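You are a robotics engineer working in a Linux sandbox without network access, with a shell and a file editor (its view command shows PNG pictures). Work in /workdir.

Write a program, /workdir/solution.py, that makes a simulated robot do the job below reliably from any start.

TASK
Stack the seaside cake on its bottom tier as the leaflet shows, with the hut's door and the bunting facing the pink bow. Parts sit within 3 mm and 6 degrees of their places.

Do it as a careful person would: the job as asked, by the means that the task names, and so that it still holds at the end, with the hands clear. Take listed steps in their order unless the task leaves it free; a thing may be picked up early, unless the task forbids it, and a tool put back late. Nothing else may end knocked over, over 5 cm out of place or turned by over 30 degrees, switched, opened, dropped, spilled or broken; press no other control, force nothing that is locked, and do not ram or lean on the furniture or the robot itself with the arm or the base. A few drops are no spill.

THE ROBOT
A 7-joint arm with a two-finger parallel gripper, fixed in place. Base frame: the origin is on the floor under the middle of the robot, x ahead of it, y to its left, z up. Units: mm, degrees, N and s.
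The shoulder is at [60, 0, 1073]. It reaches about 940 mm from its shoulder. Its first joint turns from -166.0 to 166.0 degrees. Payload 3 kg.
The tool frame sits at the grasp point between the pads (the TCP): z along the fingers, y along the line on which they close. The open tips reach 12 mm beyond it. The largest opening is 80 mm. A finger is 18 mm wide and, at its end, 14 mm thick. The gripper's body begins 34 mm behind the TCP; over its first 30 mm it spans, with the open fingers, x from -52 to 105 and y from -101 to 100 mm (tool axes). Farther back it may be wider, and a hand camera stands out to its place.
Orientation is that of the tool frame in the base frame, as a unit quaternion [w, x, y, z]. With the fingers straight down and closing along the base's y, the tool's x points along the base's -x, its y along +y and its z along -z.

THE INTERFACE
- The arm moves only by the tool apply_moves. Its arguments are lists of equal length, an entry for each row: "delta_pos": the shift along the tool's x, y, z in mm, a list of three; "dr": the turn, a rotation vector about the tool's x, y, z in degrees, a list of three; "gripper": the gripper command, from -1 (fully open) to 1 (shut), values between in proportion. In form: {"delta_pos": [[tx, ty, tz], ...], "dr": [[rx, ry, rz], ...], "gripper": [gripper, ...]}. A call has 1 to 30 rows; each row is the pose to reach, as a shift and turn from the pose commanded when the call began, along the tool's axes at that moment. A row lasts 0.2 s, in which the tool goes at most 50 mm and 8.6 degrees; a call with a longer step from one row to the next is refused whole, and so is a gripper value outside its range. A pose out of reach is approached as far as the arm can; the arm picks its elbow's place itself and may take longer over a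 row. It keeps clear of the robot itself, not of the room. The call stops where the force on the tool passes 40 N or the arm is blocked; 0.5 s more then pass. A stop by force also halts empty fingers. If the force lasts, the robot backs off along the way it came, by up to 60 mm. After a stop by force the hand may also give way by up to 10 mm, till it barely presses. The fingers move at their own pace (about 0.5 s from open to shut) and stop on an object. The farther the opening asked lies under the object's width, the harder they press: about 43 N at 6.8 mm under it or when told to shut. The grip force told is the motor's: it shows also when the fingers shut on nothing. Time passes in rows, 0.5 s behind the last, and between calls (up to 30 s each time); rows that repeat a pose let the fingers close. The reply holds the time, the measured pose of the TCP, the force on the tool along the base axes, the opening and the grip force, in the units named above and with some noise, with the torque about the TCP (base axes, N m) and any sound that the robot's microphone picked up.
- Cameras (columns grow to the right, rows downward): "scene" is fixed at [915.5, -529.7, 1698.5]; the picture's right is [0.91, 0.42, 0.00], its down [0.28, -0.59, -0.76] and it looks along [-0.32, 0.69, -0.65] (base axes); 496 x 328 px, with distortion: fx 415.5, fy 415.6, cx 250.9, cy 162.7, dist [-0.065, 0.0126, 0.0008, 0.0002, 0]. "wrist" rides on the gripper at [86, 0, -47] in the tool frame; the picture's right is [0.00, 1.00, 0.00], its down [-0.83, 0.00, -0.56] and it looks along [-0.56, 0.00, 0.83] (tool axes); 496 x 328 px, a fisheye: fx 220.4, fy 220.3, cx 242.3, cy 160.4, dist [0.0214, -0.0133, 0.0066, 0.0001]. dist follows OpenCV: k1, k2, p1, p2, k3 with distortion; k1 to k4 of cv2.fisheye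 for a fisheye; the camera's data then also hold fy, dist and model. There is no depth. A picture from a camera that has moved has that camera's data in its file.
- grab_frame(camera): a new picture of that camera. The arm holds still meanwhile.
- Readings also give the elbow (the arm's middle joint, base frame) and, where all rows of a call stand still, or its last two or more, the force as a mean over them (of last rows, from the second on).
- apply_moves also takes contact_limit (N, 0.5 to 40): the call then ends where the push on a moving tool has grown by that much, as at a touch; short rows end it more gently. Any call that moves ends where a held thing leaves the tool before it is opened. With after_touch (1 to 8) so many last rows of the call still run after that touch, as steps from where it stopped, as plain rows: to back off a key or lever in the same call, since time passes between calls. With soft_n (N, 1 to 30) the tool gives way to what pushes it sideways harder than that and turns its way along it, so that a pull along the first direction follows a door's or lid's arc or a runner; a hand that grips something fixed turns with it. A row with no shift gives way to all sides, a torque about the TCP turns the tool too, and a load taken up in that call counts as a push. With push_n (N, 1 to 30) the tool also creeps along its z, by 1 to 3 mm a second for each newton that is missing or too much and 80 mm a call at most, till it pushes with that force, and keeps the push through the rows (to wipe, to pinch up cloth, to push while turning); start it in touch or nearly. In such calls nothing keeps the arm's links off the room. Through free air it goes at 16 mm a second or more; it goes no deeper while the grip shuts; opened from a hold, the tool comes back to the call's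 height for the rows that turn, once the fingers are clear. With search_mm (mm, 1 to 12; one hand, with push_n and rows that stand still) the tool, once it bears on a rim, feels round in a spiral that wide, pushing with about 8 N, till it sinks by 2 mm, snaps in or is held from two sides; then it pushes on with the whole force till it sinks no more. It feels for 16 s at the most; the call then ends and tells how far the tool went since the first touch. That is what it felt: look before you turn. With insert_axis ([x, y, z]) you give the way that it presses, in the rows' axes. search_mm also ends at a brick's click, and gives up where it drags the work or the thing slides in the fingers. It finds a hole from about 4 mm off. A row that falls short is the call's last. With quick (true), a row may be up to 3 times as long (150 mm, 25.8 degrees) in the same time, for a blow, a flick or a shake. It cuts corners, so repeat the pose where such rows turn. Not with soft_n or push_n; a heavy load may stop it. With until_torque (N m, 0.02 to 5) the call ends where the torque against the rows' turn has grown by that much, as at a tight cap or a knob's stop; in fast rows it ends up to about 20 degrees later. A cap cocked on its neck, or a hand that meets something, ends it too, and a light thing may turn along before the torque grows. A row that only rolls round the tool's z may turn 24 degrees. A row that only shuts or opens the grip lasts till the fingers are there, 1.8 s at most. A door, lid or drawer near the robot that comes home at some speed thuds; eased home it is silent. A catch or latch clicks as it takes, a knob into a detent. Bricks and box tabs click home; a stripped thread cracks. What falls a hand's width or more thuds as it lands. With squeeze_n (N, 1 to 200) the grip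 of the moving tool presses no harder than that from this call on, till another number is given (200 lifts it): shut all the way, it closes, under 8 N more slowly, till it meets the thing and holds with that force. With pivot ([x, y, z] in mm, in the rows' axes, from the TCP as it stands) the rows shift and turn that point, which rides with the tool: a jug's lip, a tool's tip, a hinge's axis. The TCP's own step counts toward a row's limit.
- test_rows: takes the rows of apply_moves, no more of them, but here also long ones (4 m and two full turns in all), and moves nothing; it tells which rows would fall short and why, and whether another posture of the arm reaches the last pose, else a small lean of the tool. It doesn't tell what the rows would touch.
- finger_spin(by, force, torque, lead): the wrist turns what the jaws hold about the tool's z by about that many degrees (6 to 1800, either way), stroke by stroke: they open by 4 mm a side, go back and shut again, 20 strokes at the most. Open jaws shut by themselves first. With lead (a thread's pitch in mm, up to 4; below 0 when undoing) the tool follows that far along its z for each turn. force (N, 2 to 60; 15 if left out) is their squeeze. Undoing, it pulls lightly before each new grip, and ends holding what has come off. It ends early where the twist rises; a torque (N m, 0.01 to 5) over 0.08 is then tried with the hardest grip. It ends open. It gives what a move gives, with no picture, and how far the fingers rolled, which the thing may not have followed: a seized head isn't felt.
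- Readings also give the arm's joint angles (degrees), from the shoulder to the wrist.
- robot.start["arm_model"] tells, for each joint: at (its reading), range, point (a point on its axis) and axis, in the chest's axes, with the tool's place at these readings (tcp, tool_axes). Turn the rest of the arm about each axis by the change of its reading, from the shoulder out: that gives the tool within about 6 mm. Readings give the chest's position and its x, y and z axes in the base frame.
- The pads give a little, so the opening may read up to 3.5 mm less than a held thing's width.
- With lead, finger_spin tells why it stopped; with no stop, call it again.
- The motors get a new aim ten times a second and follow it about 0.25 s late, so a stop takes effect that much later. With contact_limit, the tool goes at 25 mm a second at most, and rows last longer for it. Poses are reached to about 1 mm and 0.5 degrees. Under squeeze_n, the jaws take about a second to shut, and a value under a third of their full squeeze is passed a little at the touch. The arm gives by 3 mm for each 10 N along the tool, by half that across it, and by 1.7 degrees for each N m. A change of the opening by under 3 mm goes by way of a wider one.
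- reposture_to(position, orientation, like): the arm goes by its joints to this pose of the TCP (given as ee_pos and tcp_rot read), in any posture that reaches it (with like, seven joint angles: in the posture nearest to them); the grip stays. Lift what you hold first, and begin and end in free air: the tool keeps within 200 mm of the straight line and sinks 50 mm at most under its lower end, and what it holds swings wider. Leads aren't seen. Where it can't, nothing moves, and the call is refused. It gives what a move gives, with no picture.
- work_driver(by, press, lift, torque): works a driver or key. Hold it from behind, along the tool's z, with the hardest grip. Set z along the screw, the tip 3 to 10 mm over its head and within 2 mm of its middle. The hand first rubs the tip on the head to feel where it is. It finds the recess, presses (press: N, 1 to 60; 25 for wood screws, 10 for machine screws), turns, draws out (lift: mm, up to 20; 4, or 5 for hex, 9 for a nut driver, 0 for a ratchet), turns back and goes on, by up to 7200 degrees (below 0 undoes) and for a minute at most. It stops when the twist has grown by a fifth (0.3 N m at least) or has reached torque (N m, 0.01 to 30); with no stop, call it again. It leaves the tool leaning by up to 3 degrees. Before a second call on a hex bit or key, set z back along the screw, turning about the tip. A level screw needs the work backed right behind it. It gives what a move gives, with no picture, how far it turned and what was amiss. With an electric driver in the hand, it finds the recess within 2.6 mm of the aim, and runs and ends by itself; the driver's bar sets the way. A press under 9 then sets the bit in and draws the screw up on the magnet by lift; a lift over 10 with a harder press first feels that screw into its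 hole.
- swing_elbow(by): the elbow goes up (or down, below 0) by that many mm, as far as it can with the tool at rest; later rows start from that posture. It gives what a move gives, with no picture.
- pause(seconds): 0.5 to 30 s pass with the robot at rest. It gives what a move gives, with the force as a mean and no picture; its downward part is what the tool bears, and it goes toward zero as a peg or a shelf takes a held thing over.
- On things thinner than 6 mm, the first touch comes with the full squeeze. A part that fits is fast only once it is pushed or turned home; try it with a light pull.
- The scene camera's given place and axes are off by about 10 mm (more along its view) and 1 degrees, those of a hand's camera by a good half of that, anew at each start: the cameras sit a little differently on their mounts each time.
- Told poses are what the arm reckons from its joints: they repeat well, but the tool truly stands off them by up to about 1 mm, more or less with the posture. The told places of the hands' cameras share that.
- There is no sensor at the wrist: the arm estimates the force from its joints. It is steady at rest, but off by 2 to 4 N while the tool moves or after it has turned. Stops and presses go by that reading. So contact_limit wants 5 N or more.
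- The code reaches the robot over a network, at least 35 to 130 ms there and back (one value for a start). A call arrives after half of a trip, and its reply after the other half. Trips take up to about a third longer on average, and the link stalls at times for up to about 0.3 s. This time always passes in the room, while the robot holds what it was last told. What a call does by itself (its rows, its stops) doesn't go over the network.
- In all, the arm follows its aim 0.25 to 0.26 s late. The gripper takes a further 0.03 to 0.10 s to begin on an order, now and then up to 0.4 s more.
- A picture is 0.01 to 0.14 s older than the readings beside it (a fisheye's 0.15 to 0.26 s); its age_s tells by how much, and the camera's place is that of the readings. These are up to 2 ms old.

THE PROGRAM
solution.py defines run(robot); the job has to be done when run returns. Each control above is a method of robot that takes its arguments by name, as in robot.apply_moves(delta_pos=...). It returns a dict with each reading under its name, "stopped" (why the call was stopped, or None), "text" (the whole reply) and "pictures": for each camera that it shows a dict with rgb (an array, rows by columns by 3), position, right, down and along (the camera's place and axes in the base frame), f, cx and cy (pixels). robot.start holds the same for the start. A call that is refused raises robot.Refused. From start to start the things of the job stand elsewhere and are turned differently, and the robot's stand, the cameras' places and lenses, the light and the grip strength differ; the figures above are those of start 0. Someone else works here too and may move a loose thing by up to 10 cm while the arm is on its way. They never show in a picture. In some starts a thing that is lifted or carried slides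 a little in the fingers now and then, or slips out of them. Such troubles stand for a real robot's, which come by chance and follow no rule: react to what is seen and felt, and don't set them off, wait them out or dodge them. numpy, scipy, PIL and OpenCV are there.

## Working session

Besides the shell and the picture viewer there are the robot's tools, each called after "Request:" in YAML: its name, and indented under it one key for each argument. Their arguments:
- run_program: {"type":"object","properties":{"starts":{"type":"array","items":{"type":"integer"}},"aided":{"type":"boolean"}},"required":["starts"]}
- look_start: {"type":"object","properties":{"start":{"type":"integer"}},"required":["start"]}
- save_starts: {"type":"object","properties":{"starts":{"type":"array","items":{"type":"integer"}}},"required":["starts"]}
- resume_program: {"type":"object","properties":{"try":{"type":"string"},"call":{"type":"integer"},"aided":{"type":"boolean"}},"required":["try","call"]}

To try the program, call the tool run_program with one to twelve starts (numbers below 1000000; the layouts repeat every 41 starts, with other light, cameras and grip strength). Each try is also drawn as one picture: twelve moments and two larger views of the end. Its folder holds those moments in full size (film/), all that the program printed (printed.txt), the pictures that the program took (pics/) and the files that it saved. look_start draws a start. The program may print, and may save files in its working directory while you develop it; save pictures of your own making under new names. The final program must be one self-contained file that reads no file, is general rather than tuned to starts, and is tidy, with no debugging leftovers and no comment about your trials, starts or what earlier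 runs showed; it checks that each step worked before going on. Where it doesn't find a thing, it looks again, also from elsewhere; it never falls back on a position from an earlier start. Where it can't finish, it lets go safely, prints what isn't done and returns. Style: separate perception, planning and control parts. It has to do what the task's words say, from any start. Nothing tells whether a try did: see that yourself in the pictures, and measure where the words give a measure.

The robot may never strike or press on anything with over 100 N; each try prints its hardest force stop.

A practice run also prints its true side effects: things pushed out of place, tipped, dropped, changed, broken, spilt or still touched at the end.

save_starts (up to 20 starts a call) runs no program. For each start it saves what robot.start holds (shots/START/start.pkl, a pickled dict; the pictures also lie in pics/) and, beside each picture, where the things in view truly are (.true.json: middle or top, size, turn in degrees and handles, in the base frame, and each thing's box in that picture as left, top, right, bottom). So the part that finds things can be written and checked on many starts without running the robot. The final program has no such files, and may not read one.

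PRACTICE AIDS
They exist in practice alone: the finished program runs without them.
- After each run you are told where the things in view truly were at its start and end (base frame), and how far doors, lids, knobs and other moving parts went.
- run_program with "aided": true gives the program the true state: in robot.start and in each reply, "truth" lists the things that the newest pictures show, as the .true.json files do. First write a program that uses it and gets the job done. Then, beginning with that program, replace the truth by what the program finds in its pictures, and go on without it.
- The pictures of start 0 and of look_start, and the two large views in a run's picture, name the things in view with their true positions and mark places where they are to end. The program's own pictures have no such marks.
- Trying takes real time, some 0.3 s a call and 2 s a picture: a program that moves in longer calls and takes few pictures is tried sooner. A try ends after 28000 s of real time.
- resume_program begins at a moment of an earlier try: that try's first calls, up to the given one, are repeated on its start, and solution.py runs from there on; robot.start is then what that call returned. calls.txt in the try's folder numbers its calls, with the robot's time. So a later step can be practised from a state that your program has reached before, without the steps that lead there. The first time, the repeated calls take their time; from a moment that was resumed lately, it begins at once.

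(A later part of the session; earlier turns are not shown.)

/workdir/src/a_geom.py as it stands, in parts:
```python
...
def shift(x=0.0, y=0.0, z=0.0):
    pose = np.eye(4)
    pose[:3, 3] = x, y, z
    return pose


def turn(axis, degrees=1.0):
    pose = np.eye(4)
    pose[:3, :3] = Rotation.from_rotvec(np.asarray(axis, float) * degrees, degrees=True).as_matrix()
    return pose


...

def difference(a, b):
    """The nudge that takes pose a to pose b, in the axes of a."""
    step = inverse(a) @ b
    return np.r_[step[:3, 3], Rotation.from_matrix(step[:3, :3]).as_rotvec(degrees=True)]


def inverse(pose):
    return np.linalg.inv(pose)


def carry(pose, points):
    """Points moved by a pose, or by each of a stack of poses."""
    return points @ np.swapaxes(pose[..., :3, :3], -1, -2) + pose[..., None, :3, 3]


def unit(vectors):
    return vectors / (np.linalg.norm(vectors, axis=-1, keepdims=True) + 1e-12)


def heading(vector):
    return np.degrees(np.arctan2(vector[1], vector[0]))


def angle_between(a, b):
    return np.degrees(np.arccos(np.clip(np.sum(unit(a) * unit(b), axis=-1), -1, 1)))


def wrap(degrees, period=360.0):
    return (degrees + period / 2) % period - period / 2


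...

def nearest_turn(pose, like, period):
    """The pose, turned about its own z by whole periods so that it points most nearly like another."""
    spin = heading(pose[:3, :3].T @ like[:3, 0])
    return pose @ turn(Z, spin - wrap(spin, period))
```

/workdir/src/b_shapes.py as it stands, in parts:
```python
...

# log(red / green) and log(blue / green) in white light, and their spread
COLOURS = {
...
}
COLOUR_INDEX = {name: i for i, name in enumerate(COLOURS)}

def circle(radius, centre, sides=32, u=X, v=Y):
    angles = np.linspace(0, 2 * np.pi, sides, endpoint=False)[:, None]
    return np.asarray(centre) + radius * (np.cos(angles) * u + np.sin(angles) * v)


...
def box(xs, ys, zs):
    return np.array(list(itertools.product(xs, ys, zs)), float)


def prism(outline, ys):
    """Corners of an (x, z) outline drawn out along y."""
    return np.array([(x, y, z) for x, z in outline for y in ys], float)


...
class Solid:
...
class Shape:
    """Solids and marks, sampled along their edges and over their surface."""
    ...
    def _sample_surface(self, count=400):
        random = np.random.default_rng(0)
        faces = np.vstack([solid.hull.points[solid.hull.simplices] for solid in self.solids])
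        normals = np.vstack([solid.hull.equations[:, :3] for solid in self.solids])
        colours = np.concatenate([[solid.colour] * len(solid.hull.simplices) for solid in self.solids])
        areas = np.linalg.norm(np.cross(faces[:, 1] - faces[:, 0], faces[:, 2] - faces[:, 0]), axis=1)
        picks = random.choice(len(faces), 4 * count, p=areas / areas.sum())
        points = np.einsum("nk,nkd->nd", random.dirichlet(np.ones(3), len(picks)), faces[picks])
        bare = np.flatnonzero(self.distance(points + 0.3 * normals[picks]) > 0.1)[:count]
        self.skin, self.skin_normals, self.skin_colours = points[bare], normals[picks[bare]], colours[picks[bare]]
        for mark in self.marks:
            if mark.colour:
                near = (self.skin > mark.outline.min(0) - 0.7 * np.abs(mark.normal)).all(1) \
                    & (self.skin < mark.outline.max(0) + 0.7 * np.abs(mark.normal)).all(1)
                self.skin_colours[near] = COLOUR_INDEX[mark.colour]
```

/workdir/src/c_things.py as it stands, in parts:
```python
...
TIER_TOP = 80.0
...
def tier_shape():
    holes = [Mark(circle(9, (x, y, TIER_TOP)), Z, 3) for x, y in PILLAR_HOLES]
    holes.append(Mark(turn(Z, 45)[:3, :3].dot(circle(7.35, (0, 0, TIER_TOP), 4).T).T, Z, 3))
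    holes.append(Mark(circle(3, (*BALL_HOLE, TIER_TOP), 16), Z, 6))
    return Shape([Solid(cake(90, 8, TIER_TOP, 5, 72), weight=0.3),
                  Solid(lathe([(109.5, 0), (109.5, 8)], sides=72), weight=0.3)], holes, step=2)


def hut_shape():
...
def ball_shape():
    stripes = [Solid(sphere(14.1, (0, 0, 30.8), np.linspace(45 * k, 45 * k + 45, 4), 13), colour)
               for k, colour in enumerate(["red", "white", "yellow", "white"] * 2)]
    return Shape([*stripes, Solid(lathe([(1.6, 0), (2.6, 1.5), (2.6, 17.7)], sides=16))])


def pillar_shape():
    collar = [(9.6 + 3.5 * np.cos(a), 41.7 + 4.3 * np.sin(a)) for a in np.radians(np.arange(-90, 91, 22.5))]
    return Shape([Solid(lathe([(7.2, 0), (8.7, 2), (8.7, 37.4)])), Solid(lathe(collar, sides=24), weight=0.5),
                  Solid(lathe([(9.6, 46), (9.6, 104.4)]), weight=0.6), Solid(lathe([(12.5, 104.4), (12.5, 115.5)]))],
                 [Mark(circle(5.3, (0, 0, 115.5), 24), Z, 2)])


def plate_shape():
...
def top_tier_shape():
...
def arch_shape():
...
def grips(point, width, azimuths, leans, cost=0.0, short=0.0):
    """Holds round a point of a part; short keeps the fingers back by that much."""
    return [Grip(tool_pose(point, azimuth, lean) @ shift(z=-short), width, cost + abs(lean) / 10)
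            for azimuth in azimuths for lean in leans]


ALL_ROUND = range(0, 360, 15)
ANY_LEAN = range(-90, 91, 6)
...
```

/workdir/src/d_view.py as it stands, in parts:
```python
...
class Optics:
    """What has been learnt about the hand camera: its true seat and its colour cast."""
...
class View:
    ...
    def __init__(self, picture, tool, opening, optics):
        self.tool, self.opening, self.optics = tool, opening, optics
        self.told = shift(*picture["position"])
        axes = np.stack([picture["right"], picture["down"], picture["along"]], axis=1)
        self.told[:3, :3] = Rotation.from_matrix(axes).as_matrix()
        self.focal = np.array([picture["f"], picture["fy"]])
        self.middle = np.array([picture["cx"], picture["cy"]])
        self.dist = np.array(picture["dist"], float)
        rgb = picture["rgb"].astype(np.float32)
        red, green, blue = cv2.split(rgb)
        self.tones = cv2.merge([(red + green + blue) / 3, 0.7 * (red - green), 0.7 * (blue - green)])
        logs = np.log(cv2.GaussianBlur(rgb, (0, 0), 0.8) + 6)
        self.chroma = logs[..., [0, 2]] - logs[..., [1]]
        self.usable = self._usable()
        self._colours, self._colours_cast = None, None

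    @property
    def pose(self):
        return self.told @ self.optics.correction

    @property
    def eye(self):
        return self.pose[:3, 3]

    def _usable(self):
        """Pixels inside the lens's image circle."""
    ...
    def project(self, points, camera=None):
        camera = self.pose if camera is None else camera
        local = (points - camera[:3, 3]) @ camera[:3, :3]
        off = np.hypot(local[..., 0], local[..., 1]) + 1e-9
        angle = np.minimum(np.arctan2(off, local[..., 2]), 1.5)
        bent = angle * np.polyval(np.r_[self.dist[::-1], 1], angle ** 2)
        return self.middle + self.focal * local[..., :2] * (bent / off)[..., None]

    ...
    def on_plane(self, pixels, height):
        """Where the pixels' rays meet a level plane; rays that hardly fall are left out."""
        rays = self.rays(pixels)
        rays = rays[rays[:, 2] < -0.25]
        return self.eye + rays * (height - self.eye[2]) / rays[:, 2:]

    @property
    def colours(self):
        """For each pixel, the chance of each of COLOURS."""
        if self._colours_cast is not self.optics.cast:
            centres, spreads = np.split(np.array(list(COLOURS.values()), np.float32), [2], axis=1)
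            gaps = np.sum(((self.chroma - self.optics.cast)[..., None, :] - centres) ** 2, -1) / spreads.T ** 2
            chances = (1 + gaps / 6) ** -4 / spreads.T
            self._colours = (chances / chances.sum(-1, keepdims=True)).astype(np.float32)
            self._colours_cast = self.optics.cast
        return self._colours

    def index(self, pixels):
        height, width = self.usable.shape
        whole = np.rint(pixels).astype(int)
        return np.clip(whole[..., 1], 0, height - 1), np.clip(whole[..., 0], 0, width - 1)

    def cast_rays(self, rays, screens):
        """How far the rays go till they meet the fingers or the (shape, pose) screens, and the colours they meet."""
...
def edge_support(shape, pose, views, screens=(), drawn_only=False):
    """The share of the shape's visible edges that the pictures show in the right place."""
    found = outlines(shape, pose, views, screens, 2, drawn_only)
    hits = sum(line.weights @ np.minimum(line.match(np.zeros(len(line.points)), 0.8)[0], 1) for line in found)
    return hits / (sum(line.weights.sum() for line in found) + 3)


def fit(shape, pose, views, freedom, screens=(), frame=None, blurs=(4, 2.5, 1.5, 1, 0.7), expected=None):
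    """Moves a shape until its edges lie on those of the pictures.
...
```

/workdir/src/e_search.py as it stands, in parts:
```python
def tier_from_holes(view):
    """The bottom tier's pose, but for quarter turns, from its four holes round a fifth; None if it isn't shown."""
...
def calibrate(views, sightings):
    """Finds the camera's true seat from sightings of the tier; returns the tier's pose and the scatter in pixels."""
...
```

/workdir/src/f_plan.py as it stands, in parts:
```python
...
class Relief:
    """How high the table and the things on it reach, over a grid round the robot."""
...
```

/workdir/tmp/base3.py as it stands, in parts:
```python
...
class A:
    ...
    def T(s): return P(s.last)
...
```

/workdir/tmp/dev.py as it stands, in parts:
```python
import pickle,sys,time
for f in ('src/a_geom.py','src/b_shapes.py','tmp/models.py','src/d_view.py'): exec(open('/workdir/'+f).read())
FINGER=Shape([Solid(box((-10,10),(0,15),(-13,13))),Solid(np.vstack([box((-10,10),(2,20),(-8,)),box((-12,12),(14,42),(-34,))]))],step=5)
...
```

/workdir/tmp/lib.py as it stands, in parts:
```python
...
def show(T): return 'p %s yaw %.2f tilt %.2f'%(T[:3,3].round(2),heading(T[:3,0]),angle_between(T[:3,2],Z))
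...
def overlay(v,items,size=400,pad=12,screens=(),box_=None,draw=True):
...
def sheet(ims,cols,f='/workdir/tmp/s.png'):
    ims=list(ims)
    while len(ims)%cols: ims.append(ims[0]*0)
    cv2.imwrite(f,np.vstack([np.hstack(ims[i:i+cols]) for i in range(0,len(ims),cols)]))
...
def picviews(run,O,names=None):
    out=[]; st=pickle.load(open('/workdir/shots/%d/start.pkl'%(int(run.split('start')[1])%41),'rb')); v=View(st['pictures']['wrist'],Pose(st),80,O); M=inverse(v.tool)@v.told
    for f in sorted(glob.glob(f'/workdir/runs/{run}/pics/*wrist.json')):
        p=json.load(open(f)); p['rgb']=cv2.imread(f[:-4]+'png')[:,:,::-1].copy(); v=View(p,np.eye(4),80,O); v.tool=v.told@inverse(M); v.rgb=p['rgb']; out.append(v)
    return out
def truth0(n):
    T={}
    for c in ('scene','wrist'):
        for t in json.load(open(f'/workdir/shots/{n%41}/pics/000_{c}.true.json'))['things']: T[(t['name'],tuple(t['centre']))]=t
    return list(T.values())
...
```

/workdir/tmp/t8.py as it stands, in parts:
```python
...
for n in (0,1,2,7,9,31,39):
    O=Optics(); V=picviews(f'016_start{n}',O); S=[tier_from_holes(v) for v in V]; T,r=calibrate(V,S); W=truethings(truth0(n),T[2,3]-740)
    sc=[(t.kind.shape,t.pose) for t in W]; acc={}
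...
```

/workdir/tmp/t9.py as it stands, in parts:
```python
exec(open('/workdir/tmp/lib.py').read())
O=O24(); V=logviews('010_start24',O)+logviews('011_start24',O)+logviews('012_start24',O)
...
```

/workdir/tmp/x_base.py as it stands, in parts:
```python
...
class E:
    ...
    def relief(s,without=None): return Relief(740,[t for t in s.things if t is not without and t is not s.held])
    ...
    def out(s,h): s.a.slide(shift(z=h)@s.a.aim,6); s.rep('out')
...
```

View /workdir/tmp/s.png

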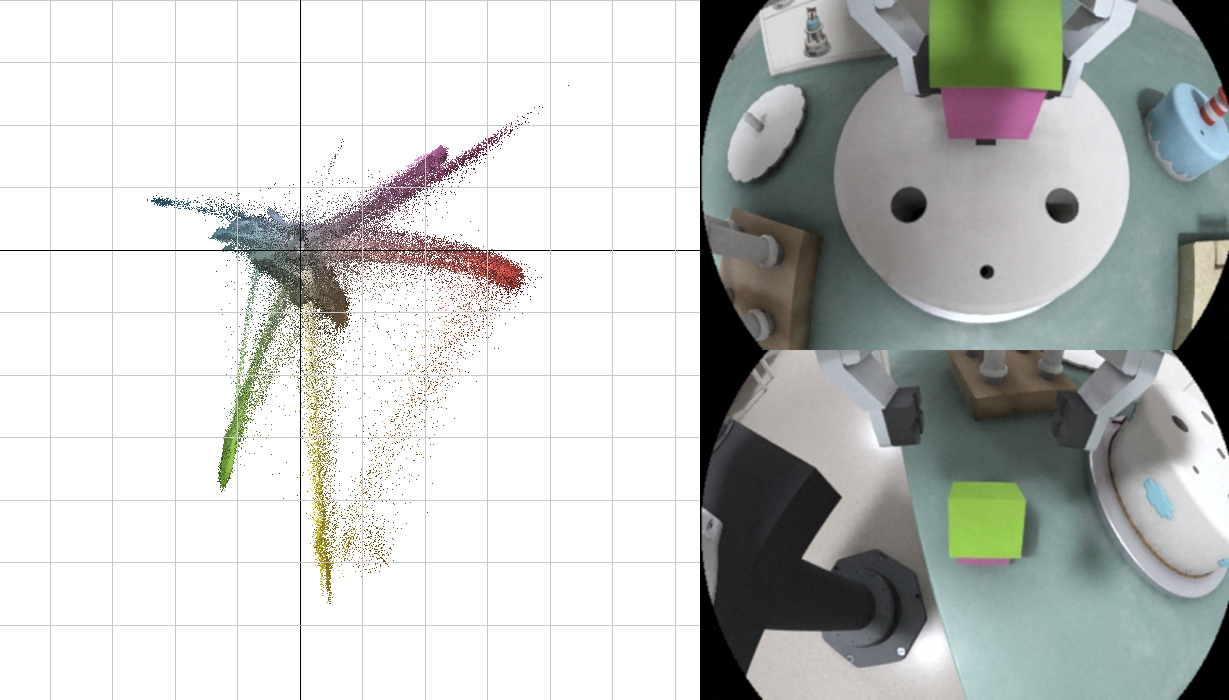

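```bash
cd /workdir; python3 - <<'E'
s=open('src/b_shapes.py').read()
old=s[s.index('# log(red / green)'):s.index('COLOUR_INDEX')]
s=s.replace(old,'''# log(red / green) and log(blue / green) in white light, how far blur may fade them, and their spread
COLOURS = {
    "white": (0.0, 0.0, 1.0, 0.035), "table": (-0.17, -0.025, 0.85, 0.035), "sky": (-0.22, 0.11, 0.75, 0.035),
    "lime": (-0.3, -0.9, 0.4, 0.06), "pink": (0.57, 0.38, 0.25, 0.05), "blue": (-0.58, 0.19, 0.45, 0.05),
    "red": (0.85, -0.1, 0.25, 0.05), "yellow": (0.1, -1.25, 0.3, 0.06), "wood": (0.14, -0.22, 0.75, 0.035),
    "foam": (0.04, -0.16, 0.8, 0.03),
}
''')
s=s.replace('''        for mark in self.marks:
            if mark.colour:''','''        for mark in self.marks:
            if mark.colour:''')
s=s.rstrip('\n')+'\n'
open('src/b_shapes.py','w').write(s)
s=open('src/d_view.py').read()
old=s[s.index('    @property\n    def colours(self):'):s.index('    def index(')]
s=s.replace(old,'''    def colours(self):
        """For each pixel, the logarithm of the chance of each of COLOURS."""
        chroma, chances = (self.chroma - self.optics.cast).astype(np.float32), []
        for *pure, faded, spread in COLOURS.values():
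            pure = np.float32(pure)
            share = np.clip(chroma @ pure / (pure @ pure + 1e-6), faded, 1)
            gaps = cv2.magnitude(chroma[..., 0] - share * pure[0], chroma[..., 1] - share * pure[1]) / spread
            chances.append(1 / (1 + gaps ** 2 / 4) ** 2)
        chances = np.stack(chances, -1)
        return np.log(chances / chances.sum(-1, keepdims=True) + 0.06)

''')
s=s.replace('''        self._colours, self._colours_cast = None, None
''','')
s=s.replace('''        rays = self.rays(pixels)
        rays = rays[rays[:, 2] < -0.25]''','''        rays = self.rays(pixels)
        rays = rays[rays[:, 2] < -0.25]''')
open('src/d_view.py','w').write(s)
s=open('src/c_things.py').read()
old=s[s.index('ALL_ROUND ='):]
new='''def tilted(degrees, rolls):
    """What points up in a part's frame when it lies tilted that far, on each of these sides."""
    return [(turn(Z, roll) @ turn(Y, degrees))[:3, 2] for roll in rolls]


ALL_ROUND = range(0, 360, 15)
ANY_LEAN = range(-90, 91, 6)


@dataclass(eq=False)
class Kind:
    name: str
    shape: Shape
    period: float = 360.0  # the turn about its z after which it fits its place again
    peg: float = 0.0  # how deep it sinks into its place
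    grips: list = field(default_factory=list)
    lying: list = field(default_factory=list)


TIER = Kind("bottom tier", tier_shape())
HUT = Kind("beach hut", hut_shape(), 360, 16,
           grips((0, 0, 42), 32, (0, 180), ANY_LEAN) + grips((0, 0, 50), 44.5, (90, 270), ANY_LEAN, cost=6),
           tilted(83, (0, 180)) + tilted(86, (90, 270)) + tilted(138.7, (0, 180)))
BALL = Kind("beach ball", ball_shape(), 15, 18, grips((0, 0, 30.8), 28, ALL_ROUND, ANY_LEAN, short=3.5),
            tilted(70, range(0, 180, 30)) + tilted(100, range(0, 180, 45)))
PILLAR = Kind("cake pillar", pillar_shape(), 15, 38, grips((0, 0, 109), 25, ALL_ROUND, ANY_LEAN), tilted(90.5, (0,)))
PLATE = Kind("separator plate", plate_shape(), 22.5, 9, grips((0, 0, 32), 12, ALL_ROUND, range(-36, 19, 6)))
TOP_TIER = Kind("top tier", top_tier_shape(), 180, 33.5, grips((0, 0, 83), 21.5, ALL_ROUND, range(-42, 25, 6)),
                tilted(90, (0,)))
ARCH = Kind("bunting arch", arch_shape(), 360, 20, grips((0, 0, 97), 4, (0, 180), range(-30, 31, 6)),
            tilted(91, (90,)))
FOAM = Kind("foam block", Shape([Solid(box((-75, 75), (-65, 65), (0, 24.5)), "foam")], step=4), 180)
RACK = Kind("pillar block", Shape([Solid(box((-58, 58), (-58, 58), (0, 30.5)), "wood")], step=4), 90)
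LEAFLET = Kind("leaflet", Shape([Solid(prism([(-96.5, 0), (54, 265.5), (57, 264.5), (-92.5, 0)],
                                             (-210, 210))[:, [1, 0, 2]])], step=8))


@dataclass(eq=False)
class Thing:
    kind: Kind
    pose: np.ndarray

    @property
    def middle(self):
        return carry(self.pose, self.kind.shape.centre[None])[0]

    @property
    def tilt(self):
        return angle_between(self.pose[:3, 2], Z)
'''
s=s.replace(old,new)
open('src/c_things.py','w').write(s)
s=open('src/a_geom.py').read()
s=s.replace('''def difference(a, b):''','''def nudges(sixes):
    poses = np.tile(np.eye(4), (len(sixes), 1, 1))
    poses[:, :3, :3], poses[:, :3, 3] = Rotation.from_rotvec(sixes[:, 3:], degrees=True).as_matrix(), sixes[:, :3]
    return poses


def swing(start, end):
    """The shortest turn that takes one direction to another."""
    return turn(unit(np.cross(start, end)), angle_between(start, end))


def difference(a, b):''').replace('''lean)



def nearest''','''lean)


def nearest''')
open('src/a_geom.py','w').write(s)
E
cat >> src/e_search.py <<'E'


def colour_cast(views, sightings):
    """The hue that the white icing has in the pictures."""
    icing = [view.chroma[view.index(view.project(carry(pose, circle(25, TIER_TOP * Z))))]
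             for view, pose in zip(views, sightings)]
    return np.median(np.vstack(icing), axis=0)


def table_outline(views, tier):
    """The outline of the table top that the tier stands on."""
    ticks = np.arange(-1200, 1201, 15)
    places = box(ticks, ticks, (0,)) + tier[:3, 3]
    votes = np.zeros(len(places))
    for view in views:
        pixels = view.index(view.project(places))
        votes += (view.colours()[pixels][:, COLOUR_INDEX["table"]] > -0.5) * view.usable[pixels]
    mask = cv2.morphologyEx((votes > 0).astype(np.uint8).reshape(len(ticks), -1), cv2.MORPH_OPEN, np.ones((3, 3)))
    labels = cv2.connectedComponents(mask)[1].ravel()
    around = labels[(labels > 0) & (np.linalg.norm(places - tier[:3, 3], axis=1) < 250)]
    return ConvexHull(places[labels == np.bincount(around).argmax(), :2])


class Evidence:
    """How much better each colour would explain each pixel of a view than the table and the known things do."""

    def __init__(self, view, screens, table, outline):
        self.view = view
        height, width = view.usable.shape
        self.rays = view.rays(box(np.arange(0.5, height, 2), np.arange(0.5, width, 2), (0,))[:, 1::-1])
        depths, colours = view.cast_rays(self.rays, screens)
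        bare = np.isinf(depths)
        self.depths = np.where(bare, (table - view.eye[2]) / np.minimum(self.rays[:, 2], -0.01), depths)
        spots = view.eye + self.rays * self.depths[:, None]
        edge = (spots[:, :2] @ outline.equations[:, :2].T + outline.equations[:, 2]).max(1)
        colours[bare & (edge < -5)] = COLOUR_INDEX["table"]
        colours, trust = (np.kron(a.reshape(height // 2, -1), np.ones((2, 2), a.dtype))
                          for a in (colours, np.where(bare, 1, 0.6)))
        logs = view.colours()
        pale = logs[..., [COLOUR_INDEX[name] for name in ("white", "table", "foam", "wood")]].max(-1)
        known = np.where(colours < 0, pale, np.take_along_axis(logs, colours[..., None], -1)[..., 0])
        gains = (logs - known[..., None]) * view.usable[..., None]
        self.gains = np.minimum(gains, gains * trust[..., None])

    def rate(self, shape, poses, count):
        """The gain summed over the shape's visible surface at each pose, and that surface's share of the whole."""
        points = carry(poses, shape.skin[:count])
        distances = np.linalg.norm(points - self.view.eye, axis=-1)
        normals = shape.skin_normals[:count] @ np.swapaxes(poses[:, :3, :3], 1, 2)
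        rows, columns = self.view.index(self.view.project(points))
        shown = distances < self.depths[rows // 2 * (self.gains.shape[1] // 2) + columns // 2] + 8
        weights = np.maximum(np.sum(normals * (self.view.eye - points), -1) / distances, 0) * shown
        weights *= self.view.usable[rows, columns] * 400 / distances
        return np.mean(weights * self.gains[rows, columns, shape.skin_colours[:count]], 1), weights.mean(1)

    def spots(self, shape, height, count, random):
        """Places at that height over what is known, drawn where the shape's colours are unexplained."""
        colours = np.unique(shape.skin_colours)
        vivid = colours[colours != COLOUR_INDEX["white"]] if len(colours) > 1 else colours
        gains = cv2.blur(self.gains[::2, ::2, vivid].max(-1), (2, 2)).ravel()
        chances = np.maximum(gains - 1, 0) ** 2 * (self.rays[:, 2] < -0.25) + 1e-9
        picks = random.choice(len(chances), count, p=chances / chances.sum())
        return self.view.eye + self.rays[picks] * (self.depths[picks] + height / self.rays[picks, 2])[:, None]


def likeness(shape, poses, evidence, count=400):
    """For each pose, how much of the views the shape explains there, and how well its colours agree."""
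    gains, shares = np.sum([each.rate(shape, poses, count) for each in evidence], axis=0)
    return gains, gains / (shares + 0.05)


def dropped(shape, poses, relief):
    """The poses, each raised or lowered until the shape rests on what is under it."""
    points = np.vstack([shape.corners[::len(shape.corners) // 60 + 1], shape.skin[:60]])
    poses = poses.copy()
    poses[:, 2, 3] -= relief.gaps(carry(poses, points)).min(1)
    return poses


def search(kind, evidence, relief, around=None, chains=12):
    """Resting poses at which the kind's colours best explain the views, the best first."""
    random, shape, poses = np.random.default_rng(0), kind.shape, []
    for up in [Z, *kind.lying]:
        rest = swing(up, Z) @ shift(*-shape.centre)
        count = 500 if up is Z else 1200 // max(len(kind.lying), 4)
        if around is None:
            height = -carry(rest, shape.corners)[:, 2].min()
            spots = np.vstack([each.spots(shape, height, count // len(evidence), random) for each in evidence])
        else:
            spots = around + random.normal(0, 6, (count, 3))
        seeds = dropped(shape, nudges(np.c_[spots, np.outer(random.uniform(0, 360, len(spots)), Z)]) @ rest, relief)
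        poses.append(seeds[np.argsort(-likeness(shape, seeds, evidence, 60)[0])[:chains if up is Z else chains // 2]])
    poses = np.vstack(poses)
    for scale, count in zip(np.geomspace(1, 0.12, 8), np.geomspace(80, 300, 8).astype(int)):
        steps = random.normal(0, scale, (len(poses), 12, 6)) * (shape.radius / 4, shape.radius / 4, 0, 0, 0, 25)
        steps[:, 0] = 0
        middles = nudges(np.c_[carry(poses, shape.centre[None])[:, 0], np.zeros((len(poses), 3))])[:, None]
        trials = middles @ nudges(steps.reshape(-1, 6)).reshape(-1, 12, 4, 4) @ inverse(middles) @ poses[:, None]
        trials = dropped(shape, trials.reshape(-1, 4, 4), relief)
        gains = likeness(shape, trials, evidence, count)[0].reshape(-1, 12)
        poses = trials.reshape(-1, 12, 4, 4)[np.arange(len(poses)), gains.argmax(1)]
        poses = poses[np.argsort(-gains.max(1))[:max(6, len(poses) * 3 // 4)]]
    return poses
E
cat > tmp/t10.py <<'E'
exec(open('/workdir/tmp/lib.py').read())
ims=[]
for n in (0,1,2,7,9,31,39):
    O=Optics(); V=picviews(f'016_start{n}',O); S=[tier_from_holes(v) for v in V]; T,r=calibrate(V,S); O.cast=colour_cast(V,S); V=V[1:]
    t0=time.time(); out=table_outline(V,T); print(n,'outline %.1f'%(time.time()-t0),out.volume/1e6); W=[Thing(TIER,T)]; tr=truth0(n)
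    for k in (LEAFLET,TOP_TIER,FOAM,RACK,PLATE,HUT,BALL):
        t0=time.time(); sc=[(t.kind.shape,t.pose) for t in W]; ev=[Evidence(v,sc,T[2,3],out) for v in V]; t1=time.time()
        P=search(k,ev,Relief(T[2,3],W)); g,q=likeness(k.shape,P,ev); p=P[g.argmax()]; t2=time.time()
        f=fit(k.shape,p,V,(8,8,1,.1,.1,8),sc,blurs=(2.5,1.5,1)); th=Thing(k,f); W.append(th)
        t=[t for t in tr if t['name']==k.name]
        print('  ',k.name,'%.1f %.1f %.1f'%(t1-t0,t2-t1,time.time()-t2),g.max().round(2),q[g.argmax()].round(2),show(f),difference(p,f)[[0,1,5]].round(1),round(edge_support(k.shape,f,V,sc),2),((th.middle[:2]-t[0]['centre'][:2]).round(),round(wrap(heading(f[:3,0])-t[0]['yaw'])),t[0]['tilt']) if t else '')
        if k is RACK: W+=[Thing(PILLAR,f@shift(x,y,4)) for x in (-32,32) for y in (-32,32)]
    ims.append(overlay(V[2],[(t.kind.shape,t.pose) for t in W],600,box_=(0,0,496,328))[100:500])
sheet(ims,2)
E
python3 tmp/t10.py
```

```text
0 outline 0.1 0.9239625
   leaflet 0.4 0.2 0.0 0.59 1.11 p [501.91 628.13 742.09] yaw 151.08 tilt 0.02 [15.8  7.3 -2.1] 0.39 
   top tier 0.3 0.2 0.1 0.94 1.59 p [794.15 255.84 744.46] yaw -178.14 tilt 0.01 [ 0.9  0.  17.5] 0.81 (array([-1., -0.]), 98, 0)
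   foam block 0.3 0.2 0.0 1.73 1.99 p [632.84 160.   743.76] yaw -44.90 tilt 0.02 [-2.   1.3  2.8] 0.75 
   pillar block 0.3 0.2 0.0 1.55 1.58 p [282.64 489.   743.11] yaw -135.11 tilt 0.03 [-0.6  1.5 -4. ] 0.79 
   separator plate 0.4 0.2 0.1 0.0 0.0 p [386.04 584.46 988.54] yaw -61.07 tilt 0.03 [-2.1  3.3 -9.4] 0.25 (array([ 10., -57.]), 55, 0)
   beach hut 0.4 0.4 0.1 1.3 1.9 p [581.92  85.57 744.21] yaw 121.13 tilt 0.02 [0.7 0.7 0.9] 0.82 (array([-1.,  1.]), 0, 0)
   beach ball 0.3 0.6 0.1 0.91 1.34 p [679.71 351.79 744.6 ] yaw 165.37 tilt 0.00 [ 0.5  0.6 -2.8] 0.77 (array([-0.,  1.]), -88, 0)
1 outline 0.1 0.92385
   leaflet 0.3 0.2 0.0 0.47 1.14 p [466.01 630.   742.3 ] yaw 133.30 tilt 0.14 [0.5 4.8 2.9] 0.23 
   top tier 0.2 0.2 0.1 0.88 1.52 p [908.65 230.4  741.16] yaw -166.84 tilt 0.02 [ 4.6 -0.1  1.3] 0.74 (array([ 1., -4.]), 147, 0)
   foam block 0.3 0.2 0.0 1.84 2.17 p [703.62  85.72 740.84] yaw 134.67 tilt 0.05 [ 3.4  3.5 -1.2] 0.68 
   pillar block 0.3 0.2 0.1 1.45 1.51 p [355.09 416.13 740.52] yaw -135.21 tilt 0.04 [ 1.6  0.9 -0.1] 0.66 
   separator plate 0.4 0.2 0.0 0.19 1.29 p [716.1  665.84 741.74] yaw 176.91 tilt 0.00 [ 6.1 -4.3 -1.5] 0.36 (array([225., 102.]), 37, 0)
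   beach hut 0.4 0.4 0.1 1.95 2.3 p [381.14 267.84 741.49] yaw 97.48 tilt 0.02 [1.  0.5 1.3] 0.67 (array([ 1., -1.]), -1, 0)
   beach ball 0.3 0.4 0.1 0.71 1.21 p [736.26 -40.33 742.66] yaw 157.34 tilt 0.01 [-0.6  0.1 -3.5] 0.61 (array([ 0., -4.]), -96, 0)
2 outline 0.1 0.9302625
   leaflet 0.2 0.2 0.0 0.54 0.69 p [381.37 829.4  752.04] yaw -5.23 tilt 0.03 [-4.2  6.4 -0.4] 0.22 
   top tier 0.3 0.2 0.1 1.13 1.61 p [545.69 421.04 751.45] yaw -149.43 tilt 0.01 [ 2.8  1.3 12.9] 0.9 (array([1., 1.]), 0, 0)
   foam block 0.3 0.2 0.0 2.4 2.24 p [421.08 301.64 750.82] yaw 134.79 tilt 0.03 [-0.6  0.2  1.7] 0.82 
   pillar block 0.2 0.1 0.0 1.28 1.53 p [ 70.92 630.6  750.04] yaw -45.12 tilt 0.02 [1.6 1.  1.6] 0.71 
   separator plate 0.3 0.2 0.1 0.0 0.0 p [167.   809.02 989.42] yaw 33.83 tilt 0.03 [-8.5 -9.9  4.5] 0.1 (array([-65.,  11.]), 160, 0)
   beach hut 0.4 0.5 0.1 1.58 2.25 p [386.35 190.79 750.21] yaw 121.01 tilt 0.01 [-0.9  0.3 -1.8] 0.83 (array([0., 1.]), 1, 0)
   beach ball 0.4 0.7 0.1 0.82 1.28 p [461.78 651.43 751.77] yaw -153.71 tilt 0.00 [-0.1 -1.6  0.8] 0.78 (array([1., 2.]), -88, 0)
7 outline 0.1 0.9210375
   leaflet 0.3 0.2 0.0 0.46 0.66 p [544.76 553.82 735.46] yaw -79.97 tilt 0.00 [-11.1   7.4  -0.1] 0.17 
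   top tier 0.3 0.2 0.1 1.07 1.53 p [864.81  67.56 737.99] yaw 175.77 tilt 0.01 [ 4.2 -0.1  4. ] 0.8 (array([-1., -1.]), 63, 0)
   foam block 0.3 0.2 0.0 1.87 2.19 p [703.7  -53.94 737.02] yaw 135.01 tilt 0.07 [-0.7  1.7  1. ] 0.78 
   pillar block 0.3 0.2 0.0 1.71 1.63 p [353.91 275.95 736.98] yaw -135.10 tilt 0.05 [-0.7  0.6  0.4] 0.73 
   separator plate 0.3 0.2 0.1 0.56 0.56 p [447.4  384.64 801.57] yaw 1.03 tilt 0.01 [-2.8  0.5  0.4] 0.15 (array([-25., -27.]), -61, 0)
   beach hut 0.5 0.5 0.1 1.02 2.12 p [ 852.   -156.23  737.68] yaw 154.96 tilt 0.00 [-3.5  0.5 -0.5] 0.88 (array([-1., -1.]), 1, 0)
   beach ball 0.5 0.7 0.1 0.61 1.15 p [ 829.11 -208.64  757.12] yaw 146.32 tilt 100.00 [ 0.3 -4.5  1. ] 0.7 (array([ 1., -3.]), -91, 70)
9 outline 0.1 0.9213750000000003
   leaflet 0.4 0.2 0.0 0.57 1.18 p [488.08 621.46 733.5 ] yaw 136.39 tilt 0.24 [-5.4 -3.   0.7] 0.33 
   top tier 0.3 0.2 0.1 0.72 1.48 p [893.08 283.62 732.14] yaw 176.22 tilt 0.01 [2.6 0.9 7.9] 0.8 (array([-1., -0.]), 108, 0)
   foam block 0.4 0.2 0.0 1.73 2.08 p [668.08 124.46 731.48] yaw -45.11 tilt 0.03 [ 0.6 -1.3  5.6] 0.84 
   pillar block 0.3 0.2 0.0 1.55 1.6 p [317.59 453.63 731.75] yaw -135.18 tilt 0.03 [ 1.3  1.4 -1.4] 0.79 
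   separator plate 0.4 0.3 0.0 0.1 0.86 p [722.76 662.06 732.21] yaw -176.84 tilt 0.00 [10.4 -4.6  1. ] 0.38 (array([313.,  15.]), 159, 0)
   beach hut 0.4 0.5 0.1 2.05 2.28 p [469.05 205.07 731.58] yaw 101.75 tilt 0.03 [-0.1  0.7 -0.9] 0.77 (array([-1.,  0.]), 0, 0)
   beach ball 0.4 0.7 0.1 0.7 1.26 p [791.    45.23 732.52] yaw 149.49 tilt 0.00 [-0.4 -1.   0.9] 0.77 (array([0., 0.]), 90, 0)
31 outline 0.1 0.9240749999999999
   leaflet 0.4 0.2 0.0 0.48 1.1 p [560.56 609.6  743.98] yaw 144.60 tilt 0.06 [-6.1 14.9  2. ] 0.48 
   top tier 0.3 0.2 0.1 0.84 1.5 p [921.   217.61 745.72] yaw 174.96 tilt 0.01 [ 1.7  0.7 15.2] 0.79 (array([ 2., -0.]), -125, 0)
   foam block 0.4 0.2 0.1 1.61 2.14 p [776.85  88.51 744.29] yaw 134.71 tilt 0.05 [1.9 1.  0.4] 0.81 
   pillar block 0.4 0.2 0.0 1.52 1.57 p [425.77 418.15 744.24] yaw -134.84 tilt 0.02 [1.6 1.  0.2] 0.76 
   separator plate 0.4 0.3 0.1 0.61 0.96 p [494.66 512.44 781.27] yaw -42.65 tilt 0.05 [-1.  13.2  2.8] 0.25 (array([-24., -49.]), -170, 0)
   beach hut 0.4 0.5 0.1 1.05 2.03 p [915.64  14.49 745.11] yaw 145.39 tilt 0.00 [-1.9 -1.5  5.5] 0.86 (array([2., 0.]), 3, 0)
   beach ball 0.4 0.5 0.1 1.25 1.47 p [532.16 178.12 745.63] yaw 129.29 tilt 0.00 [-0.4  0.3 -2. ] 0.77 (array([2., 1.]), 89, 0)
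39 outline 0.1 0.9223875
   leaflet 0.4 0.2 0.0 0.52 1.07 p [499.75 624.28 743.47] yaw 123.98 tilt 0.17 [ 2.9  0.6 -0.1] 0.24 
   top tier 0.3 0.3 0.2 0.88 1.54 p [801.39 281.57 742.3 ] yaw 171.80 tilt 0.00 [  0.3  -1.2 -14.7] 0.82 (array([-1., -0.]), 13, 0)
   foam block 0.4 0.2 0.1 1.88 2.15 p [632.08 158.84 741.83] yaw 134.96 tilt 0.02 [ 0.6 -0.1  1.7] 0.83 
   pillar block 0.4 0.2 0.0 1.58 1.65 p [282.32 488.23 742.02] yaw -135.28 tilt 0.02 [ 1.4  1.2 -0.8] 0.78 
   separator plate 0.4 0.3 0.1 0.72 1.03 p [354.27 604.26 763.84] yaw -57.53 tilt 0.01 [ 0.9  3.8 -2.3] 0.15 (array([-28., -44.]), -113, 0)
   beach hut 0.4 0.5 0.1 1.25 1.69 p [598.88 258.67 756.54] yaw 16.02 tilt 86.00 [-3.7  0.5 -0.3] 0.77 (array([-1., -1.]), 2, 86)
   beach ball 0.4 0.7 0.1 1.04 1.52 p [490.74 139.4  742.36] yaw 171.03 tilt 0.00 [-0.2 -0.6  1.1] 0.82 (array([-0.,  0.]), -91, 0)
```

View /workdir/tmp/s.png

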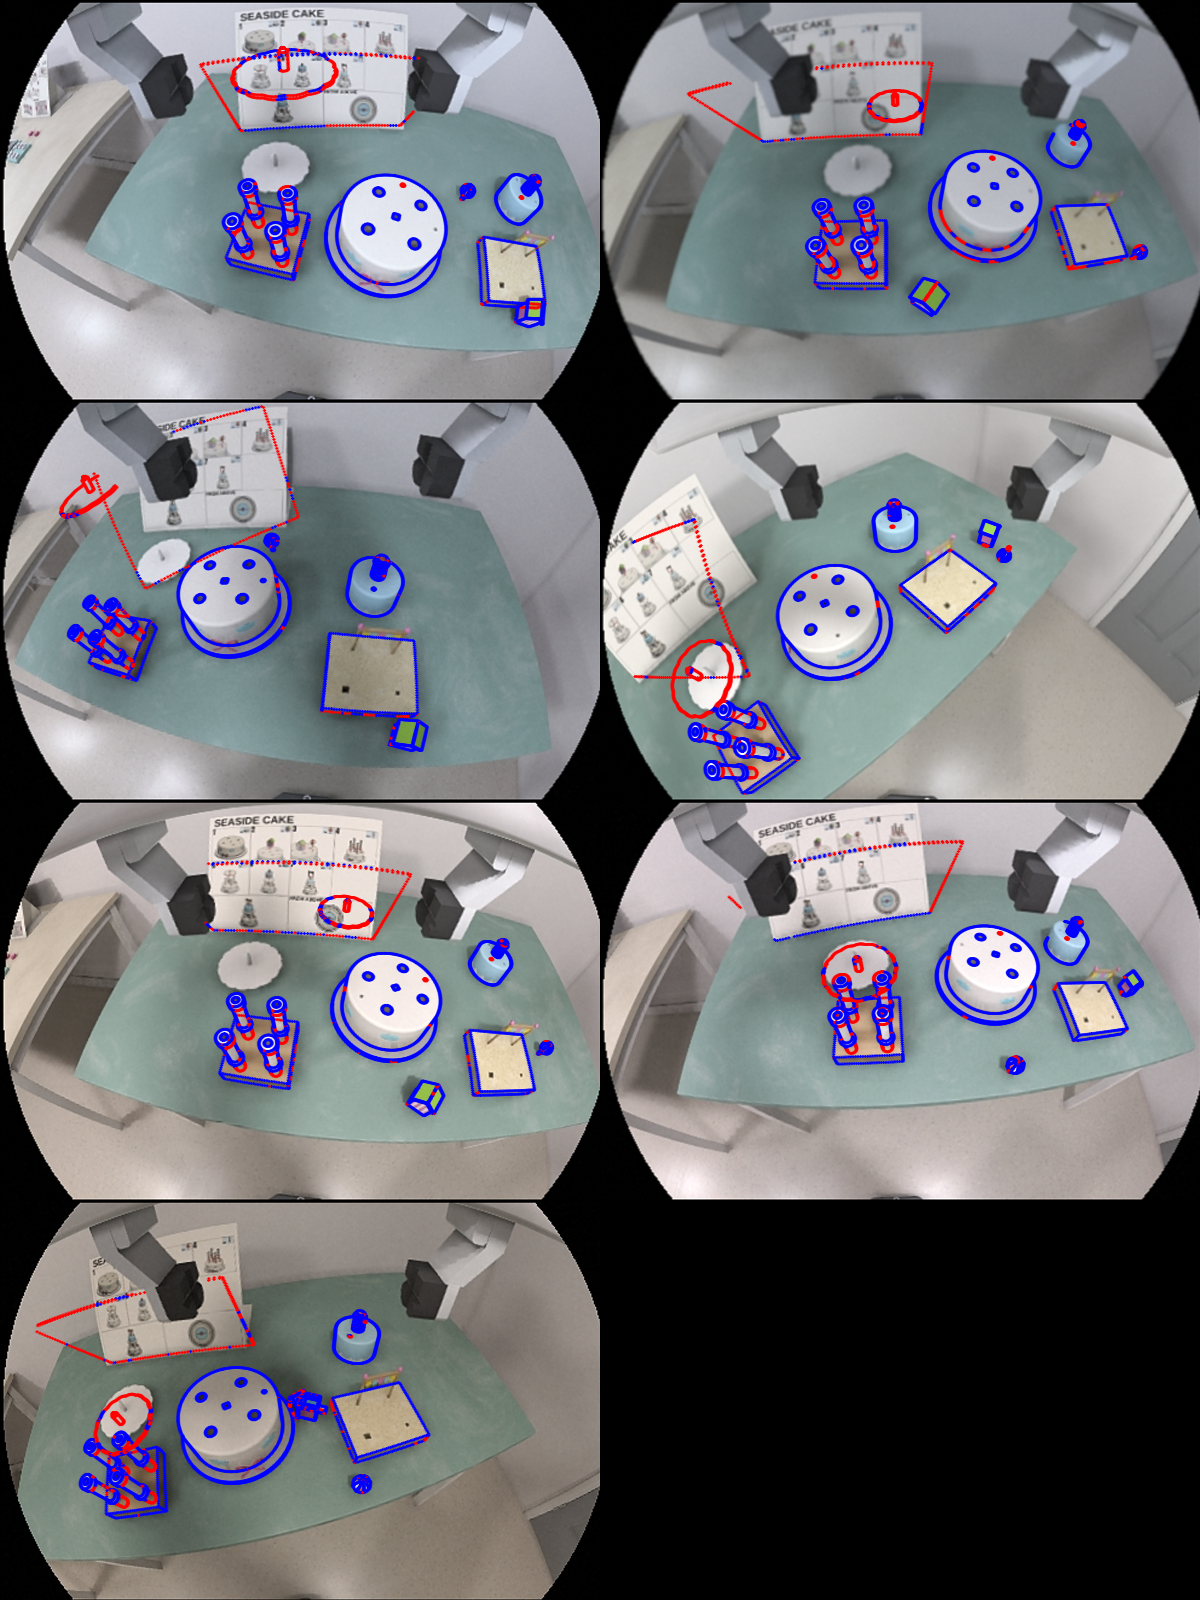

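```bash
cd /workdir; python3 - <<'E'
s=open('src/e_search.py').read()
s=s.replace("weights *= self.view.usable[rows, columns] * 400 / distances","weights *= self.view.usable[rows, columns] * (400 / distances) ** 2")
open('src/e_search.py','w').write(s)
s=open('tmp/t10.py').read()
s=s.replace("(LEAFLET,TOP_TIER,FOAM,RACK,PLATE,HUT,BALL)","(TOP_TIER,FOAM,RACK,LEAFLET,PLATE)").replace("        print('  ',k.name","        if k is LEAFLET: print([(round(heading(p[:3,0])),round(x,2),round(edge_support(k.shape,fit(k.shape,p,V,(20,20,1,.1,.1,8),sc),V,sc),2)) for p,x in zip(P,g.tolist())])\n        if k in (LEAFLET,PLATE): print('  ',k.name").replace("(8,8,1,.1,.1,8),sc,blurs=(2.5,1.5,1)","(20,20,1,.1,.1,8),sc")
open('tmp/t10.py','w').write(s)
E
python3 tmp/t10.py
```

```text
0 outline 0.1 0.9239625
[(149, 0.38, np.float64(0.55)), (148, 0.36, np.float64(0.55)), (143, 0.34, np.float64(0.55)), (170, 0.31, np.float64(0.18)), (171, 0.31, np.float64(0.18)), (-105, 0.24, np.float64(0.2))]
   leaflet 0.4 0.2 0.7 0.38 0.97 p [497.22 623.05 743.65] yaw 148.49 tilt 0.14 [ 9.5 -0.9 -0.2] 0.55 
   separator plate 0.4 0.2 0.1 0.0 0.0 p [355.53 663.95 998.61] yaw -2.79 tilt 0.01 [  0.5 -10.9  -7.1] 0.24 (array([-20.,  23.]), 113, 0)
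1 outline 0.1 0.92385
[(131, 0.32, np.float64(0.26)), (-83, 0.28, np.float64(0.16)), (-81, 0.27, np.float64(0.15)), (131, 0.31, np.float64(0.3)), (142, 0.29, np.float64(0.22)), (146, 0.27, np.float64(0.21))]
   leaflet 0.3 0.2 0.7 0.32 1.04 p [463.57 631.13 742.64] yaw 133.25 tilt 0.12 [ 1.8 -0.6  2.7] 0.26 
   separator plate 0.4 0.2 0.1 0.09 0.94 p [717.13 667.93 741.64] yaw -138.25 tilt 0.00 [22.2 -6.6 -2.3] 0.35 (array([226., 104.]), 82, 0)
2 outline 0.1 0.9302625
[(179, 0.3, np.float64(0.23)), (178, 0.3, np.float64(0.22)), (178, 0.29, np.float64(0.18)), (-179, 0.28, np.float64(0.18)), (141, 0.26, np.float64(0.3)), (-47, 0.18, np.float64(0.23))]
   leaflet 0.3 0.2 0.7 0.3 0.84 p [387.43 712.27 750.96] yaw 179.11 tilt 0.02 [  2.4 -11.8  -0.1] 0.23 
   separator plate 0.4 0.2 0.1 0.1 1.01 p [ 306.13 1001.81  751.  ] yaw -154.30 tilt 0.00 [-8.8  4.9 -1.2] 0.2 (array([ 74., 204.]), -28, 0)
7 outline 0.2 0.9210375
[(-96, 0.36, np.float64(0.19)), (-83, 0.33, np.float64(0.17)), (-84, 0.32, np.float64(0.16)), (-83, 0.31, np.float64(0.16)), (-101, 0.35, np.float64(0.19)), (-100, 0.27, np.float64(0.19))]
   leaflet 0.3 0.2 0.6 0.36 0.86 p [518.99 548.79 737.67] yaw -97.37 tilt 0.03 [  8.7 -13.4  -1.2] 0.19 
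   separator plate 0.4 0.2 0.1 0.42 1.61 p [703.2  483.24 737.78] yaw -149.50 tilt 0.00 [  8.1 -12.7  -3. ] 0.33 (array([231.,  71.]), 148, 0)
9 outline 0.2 0.9213750000000003
[(135, 0.37, np.float64(0.32)), (133, 0.36, np.float64(0.33)), (136, 0.35, np.float64(0.32)), (134, 0.35, np.float64(0.36)), (-17, 0.31, np.float64(0.3)), (168, 0.32, np.float64(0.2))]
   leaflet 0.4 0.2 0.7 0.37 1.07 p [491.57 617.23 734.03] yaw 136.47 tilt 0.17 [-13.9  -4.6   1. ] 0.32 
   separator plate 0.4 0.2 0.1 0.04 0.48 p [725.78 672.91 732.15] yaw 173.28 tilt 0.00 [17.9 -3.3  1.5] 0.45 (array([316.,  26.]), 149, 0)
31 outline 0.1 0.9240749999999999
[(142, 0.3, np.float64(0.31)), (144, 0.29, np.float64(0.32)), (146, 0.29, np.float64(0.32)), (147, 0.29, np.float64(0.31)), (145, 0.27, np.float64(0.32)), (-90, 0.19, np.float64(0.19))]
   leaflet 0.3 0.2 0.4 0.3 0.95 p [558.72 605.32 743.14] yaw 144.50 tilt 0.16 [-9.3  0.6  2.2] 0.31 
   separator plate 0.3 0.2 0.1 0.0 0.0 p [480.92 618.2  998.92] yaw 130.34 tilt 0.01 [  4.1 -16.5  -6.5] 0.29 (array([-38.,  57.]), 3, 0)
39 outline 0.1 0.9223875
[(122, 0.33, np.float64(0.22)), (167, 0.24, np.float64(0.23)), (163, 0.24, np.float64(0.23)), (163, 0.23, np.float64(0.22)), (162, 0.24, np.float64(0.23)), (164, 0.22, np.float64(0.23))]
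   leaflet 0.4 0.2 0.6 0.33 0.99 p [495.59 630.62 743.83] yaw 124.02 tilt 0.20 [ 9.8 -4.6  2. ] 0.22 
   separator plate 0.3 0.2 0.1 0.49 0.95 p [375.59 625.95 761.52] yaw -58.00 tilt 0.02 [-4.5 34.   1.5] 0.45 (array([ -6., -22.]), -113, 0)
```

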